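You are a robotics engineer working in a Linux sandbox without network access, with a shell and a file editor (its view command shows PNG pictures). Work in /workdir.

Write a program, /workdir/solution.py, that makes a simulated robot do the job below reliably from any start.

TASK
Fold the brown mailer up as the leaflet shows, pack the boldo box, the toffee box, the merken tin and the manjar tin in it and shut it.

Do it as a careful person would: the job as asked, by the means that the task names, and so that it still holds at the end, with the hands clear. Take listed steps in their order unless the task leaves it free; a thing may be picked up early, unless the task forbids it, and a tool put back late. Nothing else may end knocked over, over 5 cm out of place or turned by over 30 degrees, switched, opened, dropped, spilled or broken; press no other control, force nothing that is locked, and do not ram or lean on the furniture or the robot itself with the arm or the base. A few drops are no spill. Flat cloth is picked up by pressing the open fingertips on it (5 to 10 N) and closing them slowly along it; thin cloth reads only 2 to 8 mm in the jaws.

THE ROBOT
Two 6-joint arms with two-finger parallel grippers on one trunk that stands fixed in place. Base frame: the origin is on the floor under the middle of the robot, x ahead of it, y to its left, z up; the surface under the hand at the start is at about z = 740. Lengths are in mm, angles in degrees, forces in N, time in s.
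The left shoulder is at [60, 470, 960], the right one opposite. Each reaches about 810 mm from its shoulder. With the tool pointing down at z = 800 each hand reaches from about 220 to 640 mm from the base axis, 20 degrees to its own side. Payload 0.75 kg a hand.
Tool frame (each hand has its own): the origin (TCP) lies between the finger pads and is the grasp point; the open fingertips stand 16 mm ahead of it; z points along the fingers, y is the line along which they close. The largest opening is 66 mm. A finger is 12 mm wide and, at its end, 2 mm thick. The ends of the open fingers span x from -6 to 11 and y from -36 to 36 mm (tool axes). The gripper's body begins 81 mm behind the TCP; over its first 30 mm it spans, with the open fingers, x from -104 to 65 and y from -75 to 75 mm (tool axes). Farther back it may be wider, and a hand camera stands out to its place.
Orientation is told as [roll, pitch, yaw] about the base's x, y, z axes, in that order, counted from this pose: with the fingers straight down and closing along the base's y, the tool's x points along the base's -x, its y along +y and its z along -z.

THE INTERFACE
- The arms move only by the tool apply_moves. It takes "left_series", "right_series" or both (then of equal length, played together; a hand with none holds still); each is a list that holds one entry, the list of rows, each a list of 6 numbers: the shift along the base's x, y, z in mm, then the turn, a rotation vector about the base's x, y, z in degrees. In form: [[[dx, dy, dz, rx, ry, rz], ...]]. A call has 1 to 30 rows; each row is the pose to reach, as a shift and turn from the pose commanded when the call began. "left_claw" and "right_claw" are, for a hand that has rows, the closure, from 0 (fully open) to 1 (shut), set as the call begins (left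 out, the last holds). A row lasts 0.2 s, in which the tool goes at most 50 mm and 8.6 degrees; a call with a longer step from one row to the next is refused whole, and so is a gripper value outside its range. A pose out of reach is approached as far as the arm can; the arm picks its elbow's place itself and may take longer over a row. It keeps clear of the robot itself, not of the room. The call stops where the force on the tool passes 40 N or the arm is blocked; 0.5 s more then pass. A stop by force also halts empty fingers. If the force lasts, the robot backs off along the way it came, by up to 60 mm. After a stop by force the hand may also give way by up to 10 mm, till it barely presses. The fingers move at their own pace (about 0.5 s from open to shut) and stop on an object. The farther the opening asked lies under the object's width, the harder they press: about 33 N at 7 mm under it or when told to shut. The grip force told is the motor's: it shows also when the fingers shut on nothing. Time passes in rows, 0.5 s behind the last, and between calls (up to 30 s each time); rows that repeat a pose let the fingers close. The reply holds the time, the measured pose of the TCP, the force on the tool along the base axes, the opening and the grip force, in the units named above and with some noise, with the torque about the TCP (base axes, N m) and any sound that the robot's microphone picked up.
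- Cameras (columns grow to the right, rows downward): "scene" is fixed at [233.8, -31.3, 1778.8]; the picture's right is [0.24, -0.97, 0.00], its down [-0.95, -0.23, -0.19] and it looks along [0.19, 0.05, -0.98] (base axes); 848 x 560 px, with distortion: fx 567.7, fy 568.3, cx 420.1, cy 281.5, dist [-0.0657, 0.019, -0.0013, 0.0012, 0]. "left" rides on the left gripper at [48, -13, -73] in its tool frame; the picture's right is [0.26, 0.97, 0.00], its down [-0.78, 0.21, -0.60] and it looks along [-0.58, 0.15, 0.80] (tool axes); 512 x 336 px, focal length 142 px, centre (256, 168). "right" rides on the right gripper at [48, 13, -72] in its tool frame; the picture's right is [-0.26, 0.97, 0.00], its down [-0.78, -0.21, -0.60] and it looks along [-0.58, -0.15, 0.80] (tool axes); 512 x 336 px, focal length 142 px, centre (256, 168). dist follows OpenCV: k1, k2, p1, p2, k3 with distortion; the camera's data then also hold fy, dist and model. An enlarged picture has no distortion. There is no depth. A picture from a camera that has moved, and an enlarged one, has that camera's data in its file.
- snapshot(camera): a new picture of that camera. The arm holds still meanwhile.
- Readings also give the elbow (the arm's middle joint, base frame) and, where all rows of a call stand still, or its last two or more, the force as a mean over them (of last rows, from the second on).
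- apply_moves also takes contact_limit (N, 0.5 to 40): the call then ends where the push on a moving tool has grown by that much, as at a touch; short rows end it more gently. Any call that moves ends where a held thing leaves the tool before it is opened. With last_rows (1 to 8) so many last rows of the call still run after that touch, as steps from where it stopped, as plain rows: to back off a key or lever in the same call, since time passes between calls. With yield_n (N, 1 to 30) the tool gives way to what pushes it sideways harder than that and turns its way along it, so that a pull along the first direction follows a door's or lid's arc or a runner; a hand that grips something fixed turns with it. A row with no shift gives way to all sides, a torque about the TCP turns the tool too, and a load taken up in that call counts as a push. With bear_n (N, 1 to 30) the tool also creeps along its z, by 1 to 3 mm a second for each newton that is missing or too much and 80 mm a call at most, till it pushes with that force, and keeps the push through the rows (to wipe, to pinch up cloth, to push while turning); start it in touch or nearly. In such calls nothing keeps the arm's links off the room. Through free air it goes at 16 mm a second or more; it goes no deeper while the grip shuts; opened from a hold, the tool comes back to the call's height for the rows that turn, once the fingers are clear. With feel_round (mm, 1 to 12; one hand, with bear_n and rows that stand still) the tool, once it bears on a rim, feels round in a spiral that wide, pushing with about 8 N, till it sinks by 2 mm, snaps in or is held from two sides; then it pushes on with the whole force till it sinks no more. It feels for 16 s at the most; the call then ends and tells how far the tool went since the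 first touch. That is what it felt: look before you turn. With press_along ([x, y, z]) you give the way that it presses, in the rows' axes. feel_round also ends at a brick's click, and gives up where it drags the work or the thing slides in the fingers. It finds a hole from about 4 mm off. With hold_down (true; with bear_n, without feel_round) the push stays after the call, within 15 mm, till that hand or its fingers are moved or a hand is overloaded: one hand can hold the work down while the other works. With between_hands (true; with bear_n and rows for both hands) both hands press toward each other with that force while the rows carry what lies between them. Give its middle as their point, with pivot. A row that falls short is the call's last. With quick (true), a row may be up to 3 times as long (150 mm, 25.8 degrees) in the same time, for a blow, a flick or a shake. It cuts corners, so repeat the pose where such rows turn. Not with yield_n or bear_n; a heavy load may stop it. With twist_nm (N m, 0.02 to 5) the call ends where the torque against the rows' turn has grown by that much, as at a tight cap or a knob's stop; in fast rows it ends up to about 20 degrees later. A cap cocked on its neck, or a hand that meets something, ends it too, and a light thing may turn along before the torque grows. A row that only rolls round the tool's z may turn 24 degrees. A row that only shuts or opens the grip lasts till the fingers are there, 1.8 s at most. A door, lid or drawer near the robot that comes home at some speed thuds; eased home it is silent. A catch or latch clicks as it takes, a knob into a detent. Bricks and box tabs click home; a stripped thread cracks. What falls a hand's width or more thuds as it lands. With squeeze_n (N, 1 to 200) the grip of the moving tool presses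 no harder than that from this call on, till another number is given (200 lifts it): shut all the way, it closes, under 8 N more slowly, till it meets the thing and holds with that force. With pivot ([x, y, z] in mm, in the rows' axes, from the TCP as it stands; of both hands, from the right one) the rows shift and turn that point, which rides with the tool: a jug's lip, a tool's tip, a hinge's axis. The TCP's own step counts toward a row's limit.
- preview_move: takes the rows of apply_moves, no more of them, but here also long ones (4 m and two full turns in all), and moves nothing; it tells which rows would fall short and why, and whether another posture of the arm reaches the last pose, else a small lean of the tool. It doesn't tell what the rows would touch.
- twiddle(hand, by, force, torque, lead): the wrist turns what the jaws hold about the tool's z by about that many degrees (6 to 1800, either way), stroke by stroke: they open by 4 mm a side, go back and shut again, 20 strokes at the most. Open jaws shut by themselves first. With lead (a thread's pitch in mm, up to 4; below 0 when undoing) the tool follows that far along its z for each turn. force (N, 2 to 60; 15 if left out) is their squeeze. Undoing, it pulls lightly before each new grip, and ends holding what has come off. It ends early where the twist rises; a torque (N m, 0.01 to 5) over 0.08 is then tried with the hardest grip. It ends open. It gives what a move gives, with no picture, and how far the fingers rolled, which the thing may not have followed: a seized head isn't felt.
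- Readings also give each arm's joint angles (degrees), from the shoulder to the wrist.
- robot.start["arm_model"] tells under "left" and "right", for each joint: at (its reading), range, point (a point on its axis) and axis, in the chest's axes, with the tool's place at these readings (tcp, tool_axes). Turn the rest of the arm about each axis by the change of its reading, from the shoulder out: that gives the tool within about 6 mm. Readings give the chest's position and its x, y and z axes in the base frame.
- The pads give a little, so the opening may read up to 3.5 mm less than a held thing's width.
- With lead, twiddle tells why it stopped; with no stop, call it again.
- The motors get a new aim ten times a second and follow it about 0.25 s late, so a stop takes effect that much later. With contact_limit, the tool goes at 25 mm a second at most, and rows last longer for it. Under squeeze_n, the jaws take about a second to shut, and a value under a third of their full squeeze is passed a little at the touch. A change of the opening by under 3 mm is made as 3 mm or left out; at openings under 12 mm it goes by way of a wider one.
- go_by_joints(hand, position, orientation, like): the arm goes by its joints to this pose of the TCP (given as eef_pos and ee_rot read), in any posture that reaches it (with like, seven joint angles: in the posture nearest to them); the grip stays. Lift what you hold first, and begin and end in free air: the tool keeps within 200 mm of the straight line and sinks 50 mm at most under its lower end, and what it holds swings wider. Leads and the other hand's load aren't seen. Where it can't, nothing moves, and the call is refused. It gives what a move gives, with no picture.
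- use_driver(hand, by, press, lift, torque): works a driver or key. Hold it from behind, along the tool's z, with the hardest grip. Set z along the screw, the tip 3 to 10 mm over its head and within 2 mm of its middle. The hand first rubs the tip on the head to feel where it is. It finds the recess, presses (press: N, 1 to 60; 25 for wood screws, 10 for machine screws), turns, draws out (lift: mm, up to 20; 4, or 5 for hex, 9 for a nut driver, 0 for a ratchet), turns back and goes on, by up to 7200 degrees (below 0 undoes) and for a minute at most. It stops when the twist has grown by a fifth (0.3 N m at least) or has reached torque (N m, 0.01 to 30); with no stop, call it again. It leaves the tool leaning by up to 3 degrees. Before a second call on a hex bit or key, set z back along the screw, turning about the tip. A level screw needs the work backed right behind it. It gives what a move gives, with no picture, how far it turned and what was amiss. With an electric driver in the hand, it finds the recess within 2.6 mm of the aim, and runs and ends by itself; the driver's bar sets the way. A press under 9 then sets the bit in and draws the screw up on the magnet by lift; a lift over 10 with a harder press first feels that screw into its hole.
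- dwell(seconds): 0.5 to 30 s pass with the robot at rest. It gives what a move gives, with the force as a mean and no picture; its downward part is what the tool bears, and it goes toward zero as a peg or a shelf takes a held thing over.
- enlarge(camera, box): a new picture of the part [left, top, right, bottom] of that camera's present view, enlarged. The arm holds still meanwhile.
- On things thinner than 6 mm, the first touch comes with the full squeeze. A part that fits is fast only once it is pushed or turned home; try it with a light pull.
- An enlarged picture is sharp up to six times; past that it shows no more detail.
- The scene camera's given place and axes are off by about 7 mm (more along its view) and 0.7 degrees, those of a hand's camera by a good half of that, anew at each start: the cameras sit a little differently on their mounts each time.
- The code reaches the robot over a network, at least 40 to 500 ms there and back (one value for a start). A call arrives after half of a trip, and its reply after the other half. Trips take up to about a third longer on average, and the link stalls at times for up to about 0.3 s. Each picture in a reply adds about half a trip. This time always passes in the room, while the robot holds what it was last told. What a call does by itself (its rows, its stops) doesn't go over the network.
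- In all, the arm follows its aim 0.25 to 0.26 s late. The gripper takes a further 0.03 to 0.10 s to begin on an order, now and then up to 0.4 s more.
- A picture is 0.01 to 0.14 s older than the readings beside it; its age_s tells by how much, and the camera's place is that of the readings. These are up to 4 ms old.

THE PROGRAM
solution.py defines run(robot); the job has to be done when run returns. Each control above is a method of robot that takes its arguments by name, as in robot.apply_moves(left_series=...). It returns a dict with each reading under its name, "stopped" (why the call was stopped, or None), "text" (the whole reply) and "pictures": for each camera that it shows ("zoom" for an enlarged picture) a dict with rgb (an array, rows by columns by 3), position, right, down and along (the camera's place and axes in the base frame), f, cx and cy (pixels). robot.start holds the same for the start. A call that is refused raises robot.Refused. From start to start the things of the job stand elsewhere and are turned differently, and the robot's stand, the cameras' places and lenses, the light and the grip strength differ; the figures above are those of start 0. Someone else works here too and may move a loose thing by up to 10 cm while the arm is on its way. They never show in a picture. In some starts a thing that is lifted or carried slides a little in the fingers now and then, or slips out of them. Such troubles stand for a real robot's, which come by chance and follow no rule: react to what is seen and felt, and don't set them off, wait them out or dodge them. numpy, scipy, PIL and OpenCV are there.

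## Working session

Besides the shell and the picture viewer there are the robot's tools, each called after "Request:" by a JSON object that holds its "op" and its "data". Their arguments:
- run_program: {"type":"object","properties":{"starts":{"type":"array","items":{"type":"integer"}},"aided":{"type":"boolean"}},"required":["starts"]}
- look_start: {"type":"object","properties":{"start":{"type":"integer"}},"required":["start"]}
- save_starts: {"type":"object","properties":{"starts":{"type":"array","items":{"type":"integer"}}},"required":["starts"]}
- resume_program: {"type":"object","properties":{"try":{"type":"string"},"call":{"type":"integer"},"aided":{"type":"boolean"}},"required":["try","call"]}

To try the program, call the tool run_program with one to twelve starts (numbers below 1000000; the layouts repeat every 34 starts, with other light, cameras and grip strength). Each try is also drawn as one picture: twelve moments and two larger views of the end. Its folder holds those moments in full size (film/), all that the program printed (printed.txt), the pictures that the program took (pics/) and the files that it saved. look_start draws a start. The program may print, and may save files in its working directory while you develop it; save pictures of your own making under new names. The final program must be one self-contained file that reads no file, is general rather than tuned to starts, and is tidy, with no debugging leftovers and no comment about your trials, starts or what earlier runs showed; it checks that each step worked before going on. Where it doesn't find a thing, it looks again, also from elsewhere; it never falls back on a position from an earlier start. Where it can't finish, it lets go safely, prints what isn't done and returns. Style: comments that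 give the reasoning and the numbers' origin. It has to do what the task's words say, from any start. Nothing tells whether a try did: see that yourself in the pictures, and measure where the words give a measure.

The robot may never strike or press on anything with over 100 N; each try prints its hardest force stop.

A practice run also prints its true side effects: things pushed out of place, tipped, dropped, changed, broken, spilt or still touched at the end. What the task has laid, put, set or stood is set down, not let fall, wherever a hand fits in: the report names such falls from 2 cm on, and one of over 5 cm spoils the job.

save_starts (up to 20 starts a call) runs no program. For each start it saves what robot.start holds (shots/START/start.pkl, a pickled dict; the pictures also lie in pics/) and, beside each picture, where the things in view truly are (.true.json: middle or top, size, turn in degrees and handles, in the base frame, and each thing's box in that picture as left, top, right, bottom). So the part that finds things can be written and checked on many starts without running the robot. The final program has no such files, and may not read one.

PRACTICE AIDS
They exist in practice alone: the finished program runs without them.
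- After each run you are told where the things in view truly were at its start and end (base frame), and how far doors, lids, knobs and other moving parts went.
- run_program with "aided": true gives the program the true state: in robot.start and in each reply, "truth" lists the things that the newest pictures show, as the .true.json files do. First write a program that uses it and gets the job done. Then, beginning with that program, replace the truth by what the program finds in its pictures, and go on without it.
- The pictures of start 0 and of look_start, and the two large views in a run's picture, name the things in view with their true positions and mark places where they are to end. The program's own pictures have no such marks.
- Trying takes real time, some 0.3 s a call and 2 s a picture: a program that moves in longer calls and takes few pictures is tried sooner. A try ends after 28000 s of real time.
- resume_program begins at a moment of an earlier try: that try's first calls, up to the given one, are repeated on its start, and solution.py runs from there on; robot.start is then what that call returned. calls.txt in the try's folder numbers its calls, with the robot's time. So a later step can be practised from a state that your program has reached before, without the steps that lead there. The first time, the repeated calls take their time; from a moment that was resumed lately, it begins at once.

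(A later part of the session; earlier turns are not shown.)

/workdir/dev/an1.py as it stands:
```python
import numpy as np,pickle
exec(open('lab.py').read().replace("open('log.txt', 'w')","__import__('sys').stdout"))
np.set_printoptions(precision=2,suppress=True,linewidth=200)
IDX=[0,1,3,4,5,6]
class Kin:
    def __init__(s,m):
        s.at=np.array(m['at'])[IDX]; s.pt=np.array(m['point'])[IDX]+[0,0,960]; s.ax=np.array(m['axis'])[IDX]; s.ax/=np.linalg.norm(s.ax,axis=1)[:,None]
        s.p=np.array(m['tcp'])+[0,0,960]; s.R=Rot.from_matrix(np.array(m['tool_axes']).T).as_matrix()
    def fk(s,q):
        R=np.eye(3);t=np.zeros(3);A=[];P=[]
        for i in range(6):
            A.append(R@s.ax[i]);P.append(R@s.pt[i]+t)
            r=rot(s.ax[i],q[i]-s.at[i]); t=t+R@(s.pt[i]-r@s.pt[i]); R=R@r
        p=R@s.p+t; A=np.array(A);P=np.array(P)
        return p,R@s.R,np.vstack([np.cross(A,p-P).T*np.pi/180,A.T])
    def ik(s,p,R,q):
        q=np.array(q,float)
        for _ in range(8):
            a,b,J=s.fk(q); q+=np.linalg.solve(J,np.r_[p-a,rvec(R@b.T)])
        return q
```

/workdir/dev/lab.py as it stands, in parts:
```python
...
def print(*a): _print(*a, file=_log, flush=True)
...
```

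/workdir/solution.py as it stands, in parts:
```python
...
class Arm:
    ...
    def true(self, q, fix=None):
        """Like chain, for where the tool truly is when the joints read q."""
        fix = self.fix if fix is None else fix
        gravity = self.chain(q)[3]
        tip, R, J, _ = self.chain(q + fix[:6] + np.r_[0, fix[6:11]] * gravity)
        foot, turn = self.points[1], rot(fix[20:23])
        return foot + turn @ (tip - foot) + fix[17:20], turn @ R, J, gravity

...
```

View /workdir/tmp/v.png

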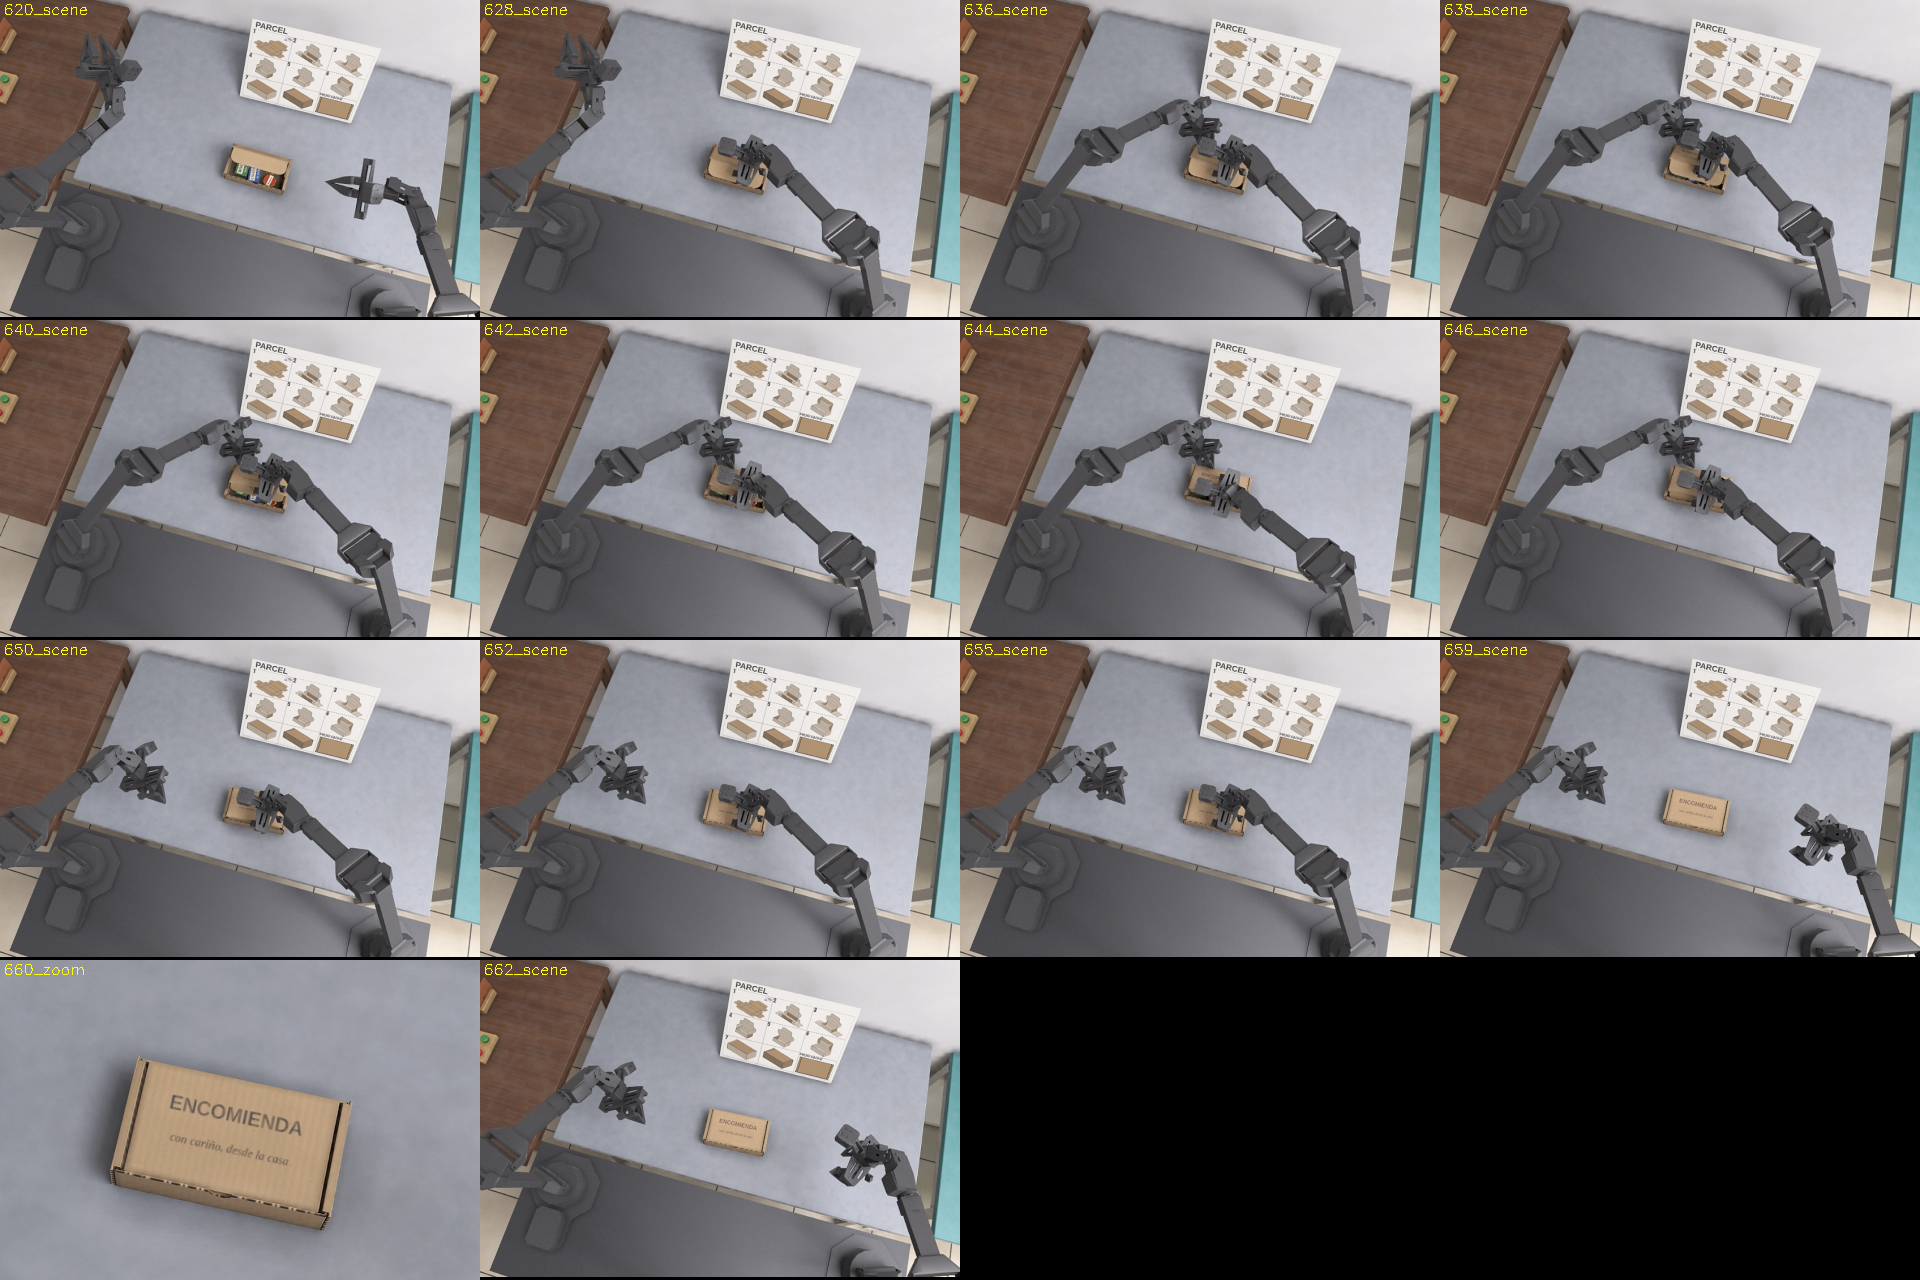

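```bash
cd /workdir
cat dev/vis0.py dev/cal_off.py; grep -l data.pkl dev/e*.py; cat dev/dog.py; ls runs/009_start23 runs/009_start23/pics | head -20; cat runs/088_start23/pics/660_zoom.json
```

```text
from an1 import *
from scipy.optimize import least_squares
from scipy.ndimage import map_coordinates
HALF=[(276.5,0),(276.5,66),(274.9,74),(270.3,80.8),(263.5,85.4),(255.5,87),(225,87),(225,92),(218,92.5),(200,141),(164,141),(141,127),(129.5,116.5),(122,107),(117.5,96),(115,100),(112.5,102),(111,127),(97,151),(64,151),(59.5,146.5),(57.5,146.5),(57.5,161.5),(53.5,163),(50,224.5),(-50,224.5),(-53.5,163),(-57.5,161.5),(-57.5,146.5),(-59.5,146.5),(-64,151),(-97,151),(-111,127),(-112.5,102),(-114,100),(-114,11),(-106,7),(-104,0)]
OUT=np.array(HALF+[(u,-v) for u,v in HALF[-2:0:-1]])
def samples(poly,step=4):
    P=[];N=[]
    for a,b in zip(poly,np.roll(poly,-1,0)):
        l=np.linalg.norm(b-a); k=int(l/step)
        for t in (np.arange(k)+.5)/max(k,1):
            p=a+(b-a)*t
            if abs(p[1])>224 and 15<abs(p[0])<44: continue
            P.append(p);N.append([(b-a)[1]/l,-(b-a)[0]/l])
    return np.array(P),np.array(N)
SP,SN=samples(OUT)
def cam(c): return np.array(c['position'],float),Rot.from_matrix(np.c_[c['right'],c['down'],c['along']]).as_matrix()
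def proj(c,pose,P):
    d=(P-pose[0])@pose[1]; z=np.maximum(d[...,2],1); x=d[...,0]/z;y=d[...,1]/z
    if 'dist' in c:
        k1,k2,p1,p2,k3=c['dist']; r2=x*x+y*y; k=1+k1*r2+k2*r2*r2
        x,y=x*k+2*p1*x*y+p2*(r2+2*x*x),y*k+p1*(r2+2*y*y)+2*p2*x*y
    return np.stack([c['cx']+c['f']*x,c['cy']+c.get('fy',c['f'])*y],-1)-0.5
def samp(im,p): return map_coordinates(im,[p[...,1],p[...,0]],order=1,mode='constant',cval=np.nan)
def fit(c,W,dbg=None,ranges=(14,8,4,2.5,2.5)):
    rgb=c['rgb'].astype('f4'); s=rgb.sum(2)+30
    chroma=(rgb[...,0]-rgb[...,2])/s
    card=np.clip(chroma/0.12,0,1)*(s>200)
    dark=cv2.dilate(cv2.morphologyEx((s<230).astype('u1'),cv2.MORPH_OPEN,np.ones((5,5),'u1')),np.ones((5,5),'u1')).astype('f4')
    feat=(rgb[...,0]-0.75*rgb[...,2]); feat/=np.median(feat[card>.8])
    P=W(SP);Pn=W(SP+SN*.5); p0,R0_=cam(c); piv=p0+R0_[:,2]*80
    def pose(x): r=rot(x[3:],1); return piv+r@(p0-piv)+x[:3],r@R0_
    x=np.zeros(6)
    for rg in ranges:
        a=proj(c,pose(x),P); t=np.roll(a,-1,0)-np.roll(a,1,0); T=W(SP+np.c_[-SN[:,1],SN[:,0]]*.5)
        t=proj(c,pose(x),T)-a; t/=np.linalg.norm(t,axis=1)[:,None]+1e-9; n=np.c_[t[:,1],-t[:,0]]; n*=np.sign((n*(proj(c,pose(x),Pn)-a)).sum(1))[:,None]
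        ks=np.arange(-rg-1,rg+1.01,.25); Q=a[:,None]+ks[None,:,None]*n[:,None]
        f=samp(feat if rg<5 else card,Q); g=np.nan_to_num(f[:,:-8]-f[:,8:])*(np.nan_to_num(samp(dark,Q),nan=1)[:,4:-4]<.1); k2=ks[4:-4]
        i=np.argmax(g-0.01*np.abs(k2),1); gm=g[np.arange(len(g)),i]; w=np.clip(g-.7*gm[:,None],0,None)*(np.abs(k2-k2[i][:,None])<1.5); off=(w*k2).sum(1)/(w.sum(1)+1e-9)
        ok=(gm>.35)&(((P-pose(x)[0])@pose(x)[1][:,2])>30); tg=a+n*off[:,None]
        if ok.sum()<20: return None
        r=least_squares(lambda x:np.r_[((proj(c,pose(x),P[ok])-tg[ok])*n[ok]).sum(1),x[:3]/30,x[3:]/10],x,loss='soft_l1' if rg>5 else 'cauchy',f_scale=max(.3,rg/8)); x=r.x
    res=r.fun[:-6]; C=np.linalg.inv(r.jac.T@r.jac)*.3**2
    if dbg is not None:
        im=cv2.resize(c['rgb'][...,::-1],None,fx=2,fy=2)
        for q in proj(c,cam(c),P): cv2.circle(im,tuple(np.int32(np.clip(q*2+1,-9,5000))),1,(255,0,0),-1)
        for q,o in zip(proj(c,pose(x),P),ok): cv2.circle(im,tuple(np.int32(np.clip(q*2+1,-9,5000))),1,(0,255,0) if o else (0,0,255),-1)
        dbg.append(im)
    return pose(x),(np.abs(res)<.7).sum(),np.median(np.abs(res)),np.sqrt(np.diag(C))
if __name__=='__main__':
  out={}
  for st in (20,23,14):
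    am,T,data=pickle.load(open(f'../runs/009_start{st}/data.pkl','rb'))
    m=T['brown mailer']; ks=[k for k in T if 'pivot' in T[k] and ('inner' in k)]
    d=np.array(T['left inner wall']['centre'])-T['right inner wall']['centre']; yaw=np.degrees(np.arctan2(-d[0],d[1]))
    W=lambda P:np.c_[P,np.full(len(P),2.8)]@rot(Z,yaw).T+[*m['centre'][:2],740]
    dbg=[]; out[st]=[]
    for d in data:
        if d['pic'] is None: continue
        h=d['h'];r=d['r'];c=d['pic']; f=fit(c,W,dbg)
        if f is None: continue
        (p,R),n,med,sd=f; p0,Rc=cam(c)
        pr=np.array(r[h+'_eef_pos']); Rr=Rot.from_euler('xyz',r[h+'_ee_rot'],degrees=True).as_matrix()@R0
        dR=R@Rc.T; tip=pr+Rr@TIP; e=p+dR@(tip-p0)-tip
        if st==20: print(st,h,n,'%.2f'%med,'tip',np.round(e,1),'rot',np.round(rvec(dR),1),'tool',np.round(Rr.T@rvec(dR),1),'sd %.1f'%sd[:3].max())
        out[st].append(dict(h=h,q=np.array(r[h+'_joint angles'])[IDX],pr=pr,Rr=Rr,e=e,dR=dR,n=n,med=med,sd=sd,cmd=d['cmd'],camp=Rr.T@(p0-pr),camR=Rr.T@Rc))
    out[st]=(am,out[st])
    if st==20: cv2.imwrite('../tmp/v.png',cv2.resize(np.vstack([np.hstack(dbg[i:i+3]) for i in (0,3,30)]),None,fx=.55,fy=.55,interpolation=cv2.INTER_AREA))
  pickle.dump(out,open('truevsread.pkl','wb'))
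import pickle,time,sys
exec(open('../src/p1_base.py').read())
np.set_printoptions(precision=2,suppress=True,linewidth=200)
import vis0
res={}
for st in (20,23,14):
    am,T,data=pickle.load(open(f'../runs/009_start{st}/data.pkl','rb'))
    start=pickle.load(open(f'../shots/{st}/start.pkl','rb'))
    m=T['brown mailer']; d=np.array(T['left inner wall']['centre'])-T['right inner wall']['centre']; yaw=np.degrees(np.arctan2(-d[0],d[1]))
    W=lambda P:np.c_[P,np.full(len(P),2.8)]@rot(Z,yaw).T+[*m['centre'][:2],740]
    res[st]={}
    for h in HANDS:
        a=Arm(h,start); S=[]
        for d in data:
            if d['h']!=h or d['pic'] is None: continue
            f=vis0.fit(d['pic'],W)
            if f is None or f[1]<120 or f[2]>.2: continue
            a.read(d['r']); S.append((a.q,a.seat(d['pic']),f[0]))
        t=time.time(); e=a.calibrate(S); print(st,h,len(S),'t %.1f'%(time.time()-t),'med %.2f max %.2f'%(np.median(e),e.max()),a.fix); res[st][h]=a.fix
pickle.dump(res,open('fix.pkl','wb'))
dev/e1.py
dev/e5.py

import threading as _th, os as _os, sys as _sys, time as _time, faulthandler as _fh
_inner_run = run
def run(robot):
    """practice only: end the process if it computes for 120 s without a call, or runs past the limit"""
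    beat = [_time.time()]; t0 = _time.time()
    class Watched:
        def __getattr__(s, k):
            f = getattr(robot, k)
            if k in ('start', 'Refused'): return f
            def g(*a, **kw):
                beat[0] = None
                try: return f(*a, **kw)
                finally: beat[0] = _time.time()
            return g
    def dog():
        while True:
            _time.sleep(2); b = beat[0]
            if (b and _time.time() - b > 120) or _time.time() - t0 > globals().get('LIMIT', 900):
                _fh.dump_traceback(file=open('dog.txt', 'w')); _os._exit(3)
    _th.Thread(target=dog, daemon=True).start()
    _inner_run(Watched())
runs/009_start23:
calls.txt
data.pkl
film
film.png
log.txt
pics
printed.txt
solution.py

runs/009_start23/pics:
000_left.json
000_left.png
000_right.json
000_right.png
000_scene.json
000_scene.png
002_zoom.json
002_zoom.png
005_left.json
{"position": [13.9, -29.6, 2075.6], "right": [0.2549, -0.967, 0.0], "down": [-0.9205, -0.2426, -0.3064], "along": [0.2963, 0.0781, -0.9519], "f": 2495.7, "cx": 290.7, "cy": 243.2, "age_s": 0.042}
```

```bash
cd /workdir; python3 - <<'E'
import cv2,numpy as np
ims=[]
for n in range(36):
    im=cv2.imread(f'shots/{n}/pics/000_scene.png'); im=cv2.resize(im,(330,218),interpolation=cv2.INTER_AREA); cv2.putText(im,str(n),(3,14),0,0.5,(0,255,255),1); ims.append(im)
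cv2.imwrite('tmp/v.png',np.vstack([np.hstack(ims[i:i+6]) for i in range(0,36,6)]))
E
```

```text
(no output)
```

View /workdir/tmp/v.png

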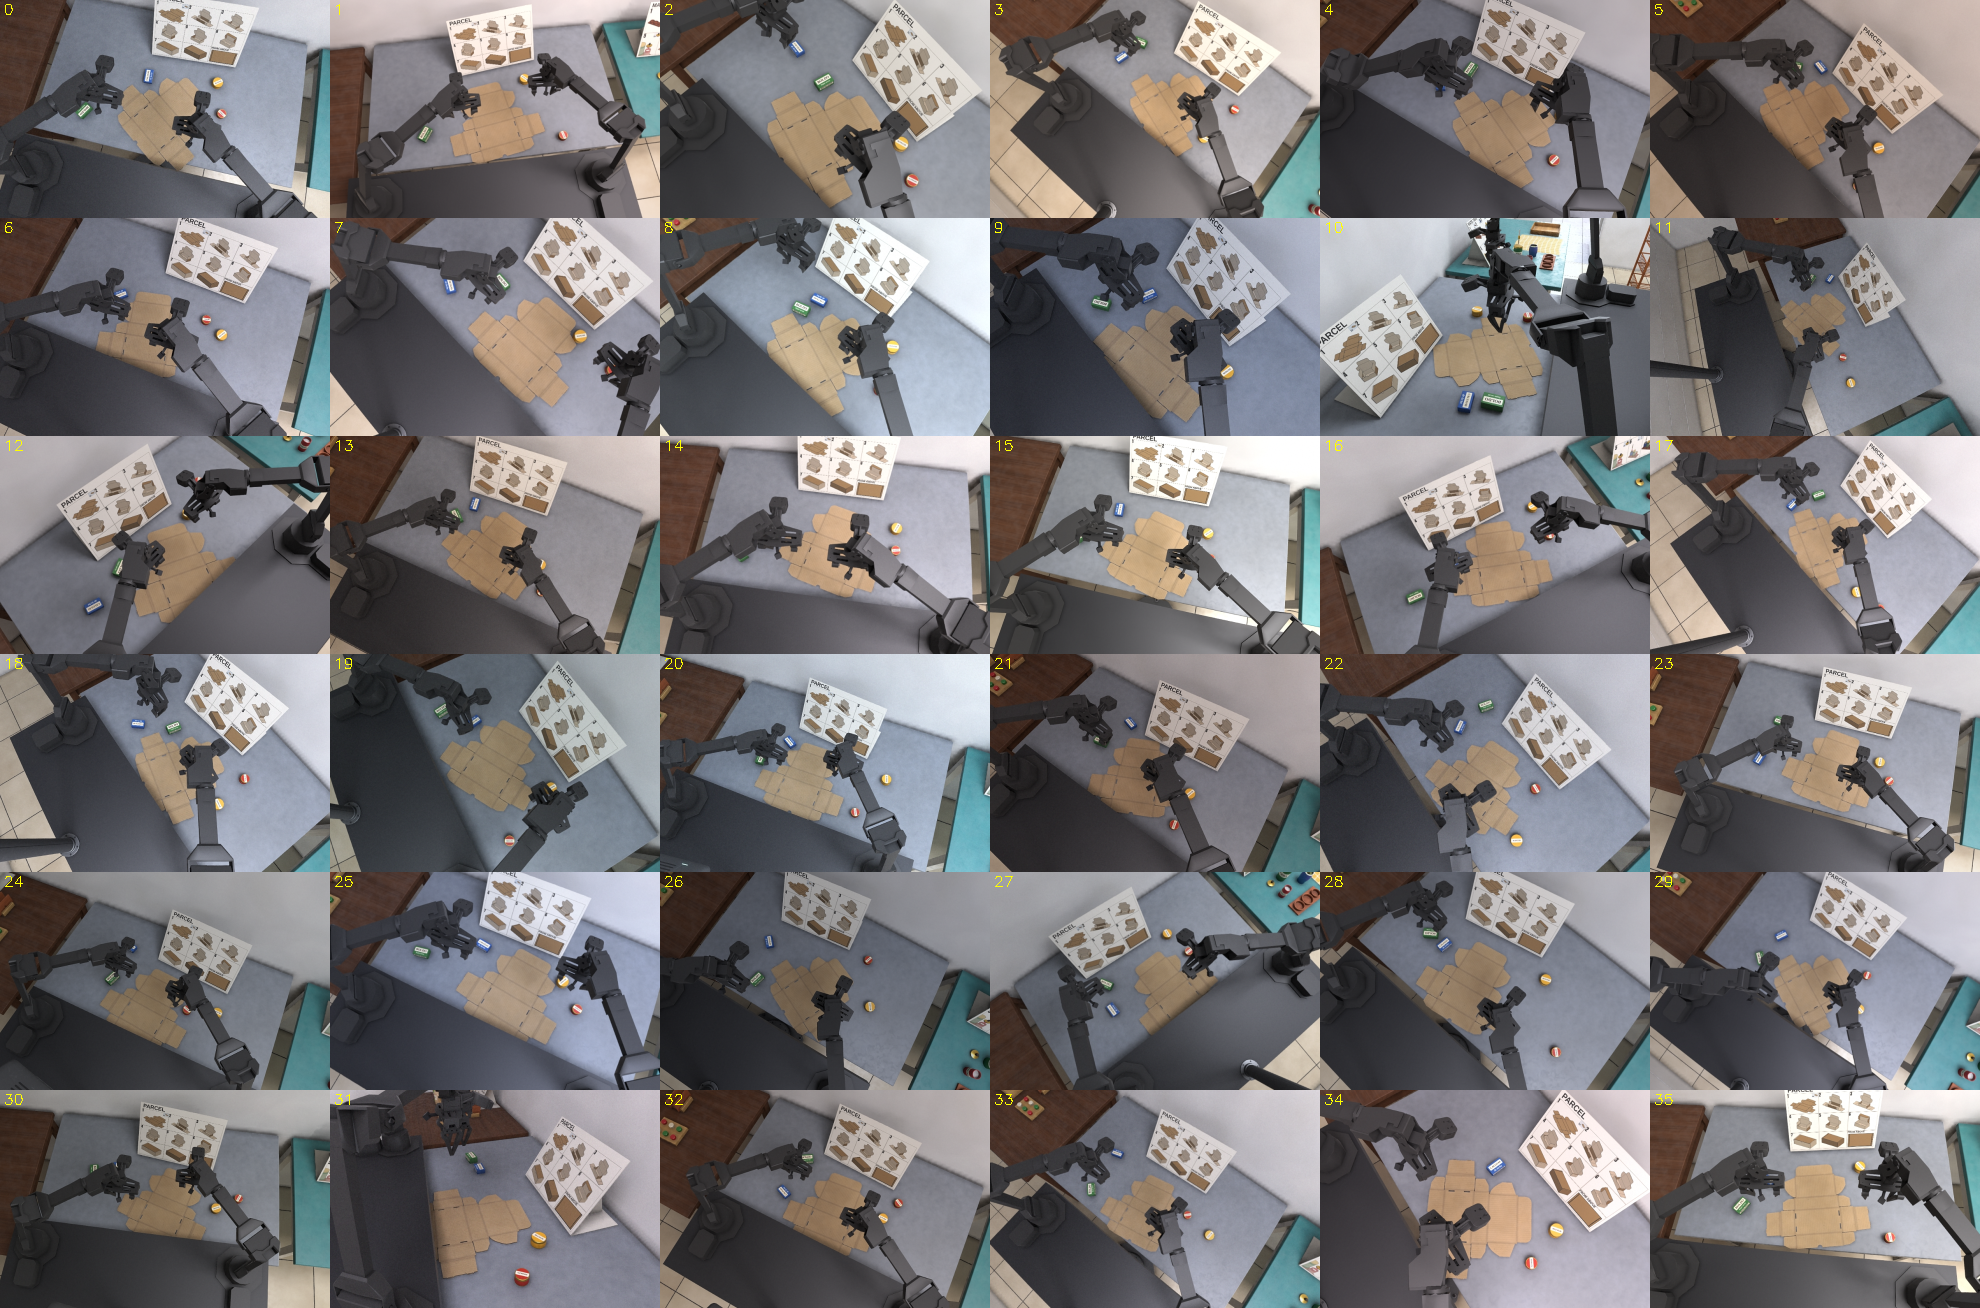

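```bash
cd /workdir; for r in 054 057 071 072 076 078; do echo "#### $r"; awk '/^LIMIT = /{p=1} /^import threading/{p=0} p' runs/${r}*/solution.py | grep -v "SNAP.update(\[\|^@guarded\|^LIMIT\|^def run\|^$" | cut -c1-260; done; python3 - <<'E'
import json,numpy as np
for n in range(34):
    T=json.load(open(f'shots/{n}/pics/000_scene.true.json')); T=T if isinstance(T,list) else T.get('things',T)
    d={t['name']:t for t in T}
    m=d.get('brown mailer')
    print(n, m and (m['centre'][:2], round(m['yaw']+90)), *[f"{k[:3]}{[round(c) for c in d[k]['centre'][:2]]}" for k in ('boldo box','toffee box','merken tin','manjar tin') if k in d])
E
```

```text
#### 054
    rig = restore(robot); go = mover(rig); m = truth_mailer()
    for a in rig.arm.values(): a.wrist = a.tcp_axes.T @ (a.tcp - a.points[4]) + TIP
    s = 1; e = 1; SNAP.update(('shut', 'half', 'out', 'held'))
    drag(rig, go, m, Mailer((280, 30, 740), -2))
    earlift(rig, go, s, e, 45); unpin(rig, go, -s)
    earroll(rig, go, s, e, -5, 124, 58, wait=15, pin=lambda: pin(go, -s, u=15))
    mark('r', rig)
    sideroll(rig, go, s, e, (90, 120, 141), wait=29, unpin=lambda: (unpin(rig, go, -s), park(go, HAND[-s])))
    mark('back', rig)
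    zoom(rig, m.at(0, 0, 50), 200)
#### 057
    rig = restore(robot); go = mover(rig); m = truth_mailer()
    s = 1; e = -1; SNAP.update(('shut', 'half', 'out', 'held'))
    drag(rig, go, m, Mailer((385, 15, 740), -9), u=-12)
    earlift(rig, go, s, e, 45); unpin(rig, go, -s)
    earroll(rig, go, s, e, 25, 120, 54, wait=15, pin=lambda: pin(go, -s, u=-25, v=70))
    mark('r', rig)
    sideroll(rig, go, s, e, (90, 120, 140), tau=37, v=128, wait=29, unpin=lambda: (unpin(rig, go, -s), park(go, HAND[-s])))
    mark('front', rig)
    zoom(rig, m.at(0, 0, 50), 200)
#### 071
    rig = restore(robot); go = mover(rig); m = truth_mailer()
    unpin(rig, go, -1); park(go, 'left'); shift(rig, go, -1, Mailer((392, 0, 740), 0)); park(go, 'right')
    pin(go, 1, u=-10, v=10, force=14, tilt=20)
    earpush(rig, go, -1, 1, az=(25, -20)); earpush(rig, go, -1, -1, az=(25, 0))
    unpin(rig, go, 1); park(go, 'left'); mark('ears', rig)
    pin(go, -1, u=-10, v=38, force=14, tilt=22)
    rollin(rig, go, 1, helper=lambda: (unpin(rig, go, -1), mark('hook', rig), earpress(rig, go, -1)))
    mark('in', rig)
#### 072
    rig = restore(robot); go = mover(rig); m = truth_mailer()
    pin(go, -1, u=-10, v=38, force=14, tilt=22)
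    scoop(rig, go, 1); unpin(rig, go, -1); mark('set', rig); earpress(rig, go, -1); mark('pressed', rig)
    rollin(rig, go, 1)
    mark('in', rig)
#### 076
    rig = restore(robot); go = mover(rig); m = truth_mailer(); s = 1; h = 'left'; arm = rig.arm[h]; out = m.along(0, s)
    def exact(): log('    ', *[f"{short(k)} {TRUTH[k]['now']} ({TRUTH[k]['call']})" for k in ('left outer wall', 'left wall top', 'left inner wall') if k in TRUTH], TRUTH['left inner wall']['centre'], LAST['r'].get('left_grip_force'))
    R = sidetool(m, s, 1.5, -10); P = m.at(-30, 99, 14)
    go('near', {h: [(P + 75 * Z, R)]}, 100, claw={h: 1 - 24 / 66}, free=[h]); rig.settle([h])
    go('down', {h: [(P, R)]}, 60, free=[h]); rig.settle([h])
    for F in (6, 12, 18, 25, 200):
        go('pinch', {h: [(P, R)]}, 40, claw={h: 1}, hold=12, squeeze_n=F); exact()
    for F in (15, 7, 3):
        go('pinch', {h: [(P, R, -15 * Z)]}, 40, claw={h: 1}, hold=8, squeeze_n=F); exact()
    go('open', {h: [(P, R)]}, 40, claw={h: 1 - 24 / 66}, hold=4); exact()
    go('up', {h: [(P + 70 * Z, R)]}, 40); exact()
    mark('off', rig)
    park(go, 'left'); zoom(rig, m.at(-20, 95, 20), 45); go('up', {'left': [(None, None)]}); exact()
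#### 078
    rig = restore(robot); go = mover(rig); m = truth_mailer(); s = -1
    grab(rig, go, -s)
    precrease2(rig, go, s, wait=10); mark('pre', rig)
    scoop(rig, go, s, wait=5); mark('set', rig)
    rollin2(rig, go, s)
    ungrab(rig, go, -s); park(go, 'left'); park(go, 'right'); go('up', {'left': [(None, None)]}); mark('in', rig); zoom(rig, m.at(0, 0, 30), 150)
0 ([347.0, 40.0], -36) bol[343, 378] tof[577, 122] mer[473, -253] man[618, -209]
1 ([333.0, -65.0], 9) bol[368, 284] tof[501, 174] mer[282, -374] man[609, -241]
2 ([288.0, 151.0], -17) bol[510, 290] tof[547, 485] mer[442, -199] man[521, -90]
3 ([301.0, 95.0], -19) bol[537, 434] tof[406, 459] mer[555, -187] man[338, -149]
4 ([304.0, -147.0], -28) bol[534, 96] tof[410, 175] mer[347, -405] man[540, -354]
5 ([282.0, 135.0], -18) bol[504, 330] tof[590, 232] mer[277, -277] man[467, -241]
6 ([270.0, 22.0], 13) bol[429, 362] tof[470, 234] mer[499, -197] man[456, -286]
7 ([309.0, -96.0], 3) bol[482, 172] tof[318, 315] mer[538, -390] man[548, -212]
8 ([260.0, 106.0], -19) bol[420, 282] tof[504, 256] mer[377, -177] man[544, -110]
9 ([271.0, 31.0], 10) bol[298, 351] tof[465, 261] mer[411, -192] man[486, -163]
10 ([362.0, -86.0], 30) bol[335, 170] tof[419, 192] mer[310, -313] man[546, -286]
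11 ([384.0, 99.0], 23) bol[527, 422] tof[656, 379] mer[498, -167] man[478, -317]
12 ([243.0, -43.0], -23) bol[482, 114] tof[432, 291] mer[563, -426] man[476, -268]
13 ([327.0, 55.0], -13) bol[488, 275] tof[586, 220] mer[309, -247] man[425, -197]
14 ([333.0, 17.0], -14) bol[327, 416] tof[390, 308] mer[424, -280] man[530, -280]
15 ([344.0, 85.0], -15) bol[422, 418] tof[595, 272] mer[436, -213] man[558, -184]
16 ([326.0, 84.0], -18) bol[416, 470] tof[502, 244] mer[403, -215] man[573, -221]
17 ([323.0, 120.0], -22) bol[545, 337] tof[393, 392] mer[335, -331] man[310, -199]
18 ([291.0, 43.0], -13) bol[465, 224] tof[329, 349] mer[583, -188] man[405, -208]
19 ([359.0, -94.0], 30) bol[315, 292] tof[426, 164] mer[311, -391] man[578, -286]
20 ([313.0, 2.0], 0) bol[413, 261] tof[558, 157] mer[308, -301] man[527, -396]
21 ([313.0, 46.0], 26) bol[422, 344] tof[598, 285] mer[279, -195] man[440, -180]
22 ([362.0, 36.0], 18) bol[689, 359] tof[518, 340] mer[613, -116] man[405, -237]
23 ([358.0, -11.0], -6) bol[606, 305] tof[384, 352] mer[440, -312] man[524, -247]
24 ([285.0, 55.0], -5) bol[410, 296] tof[626, 300] mer[410, -136] man[459, -279]
25 ([284.0, -40.0], -6) bol[346, 418] tof[502, 173] mer[400, -322] man[491, -224]
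26 ([357.0, -134.0], -26) bol[329, 123] tof[536, 183] mer[711, -334] man[495, -454]
27 ([233.0, 42.0], 2) bol[526, 301] tof[397, 347] mer[406, -156] man[557, -126]
28 ([332.0, 84.0], 11) bol[467, 410] tof[468, 322] mer[422, -382] man[646, -150]
29 ([333.0, 8.0], -28) bol[367, 314] tof[540, 295] mer[611, -229] man[433, -289]
30 ([276.0, -87.0], -17) bol[488, 300] tof[520, 184] mer[427, -469] man[360, -358]
31 ([244.0, -64.0], -1) bol[412, 409] tof[428, 292] mer[404, -356] man[507, -235]
32 ([283.0, 16.0], 4) bol[555, 277] tof[338, 295] mer[544, -257] man[434, -216]
33 ([335.0, 77.0], 11) bol[306, 412] tof[574, 447] mer[528, -107] man[512, -264]
```

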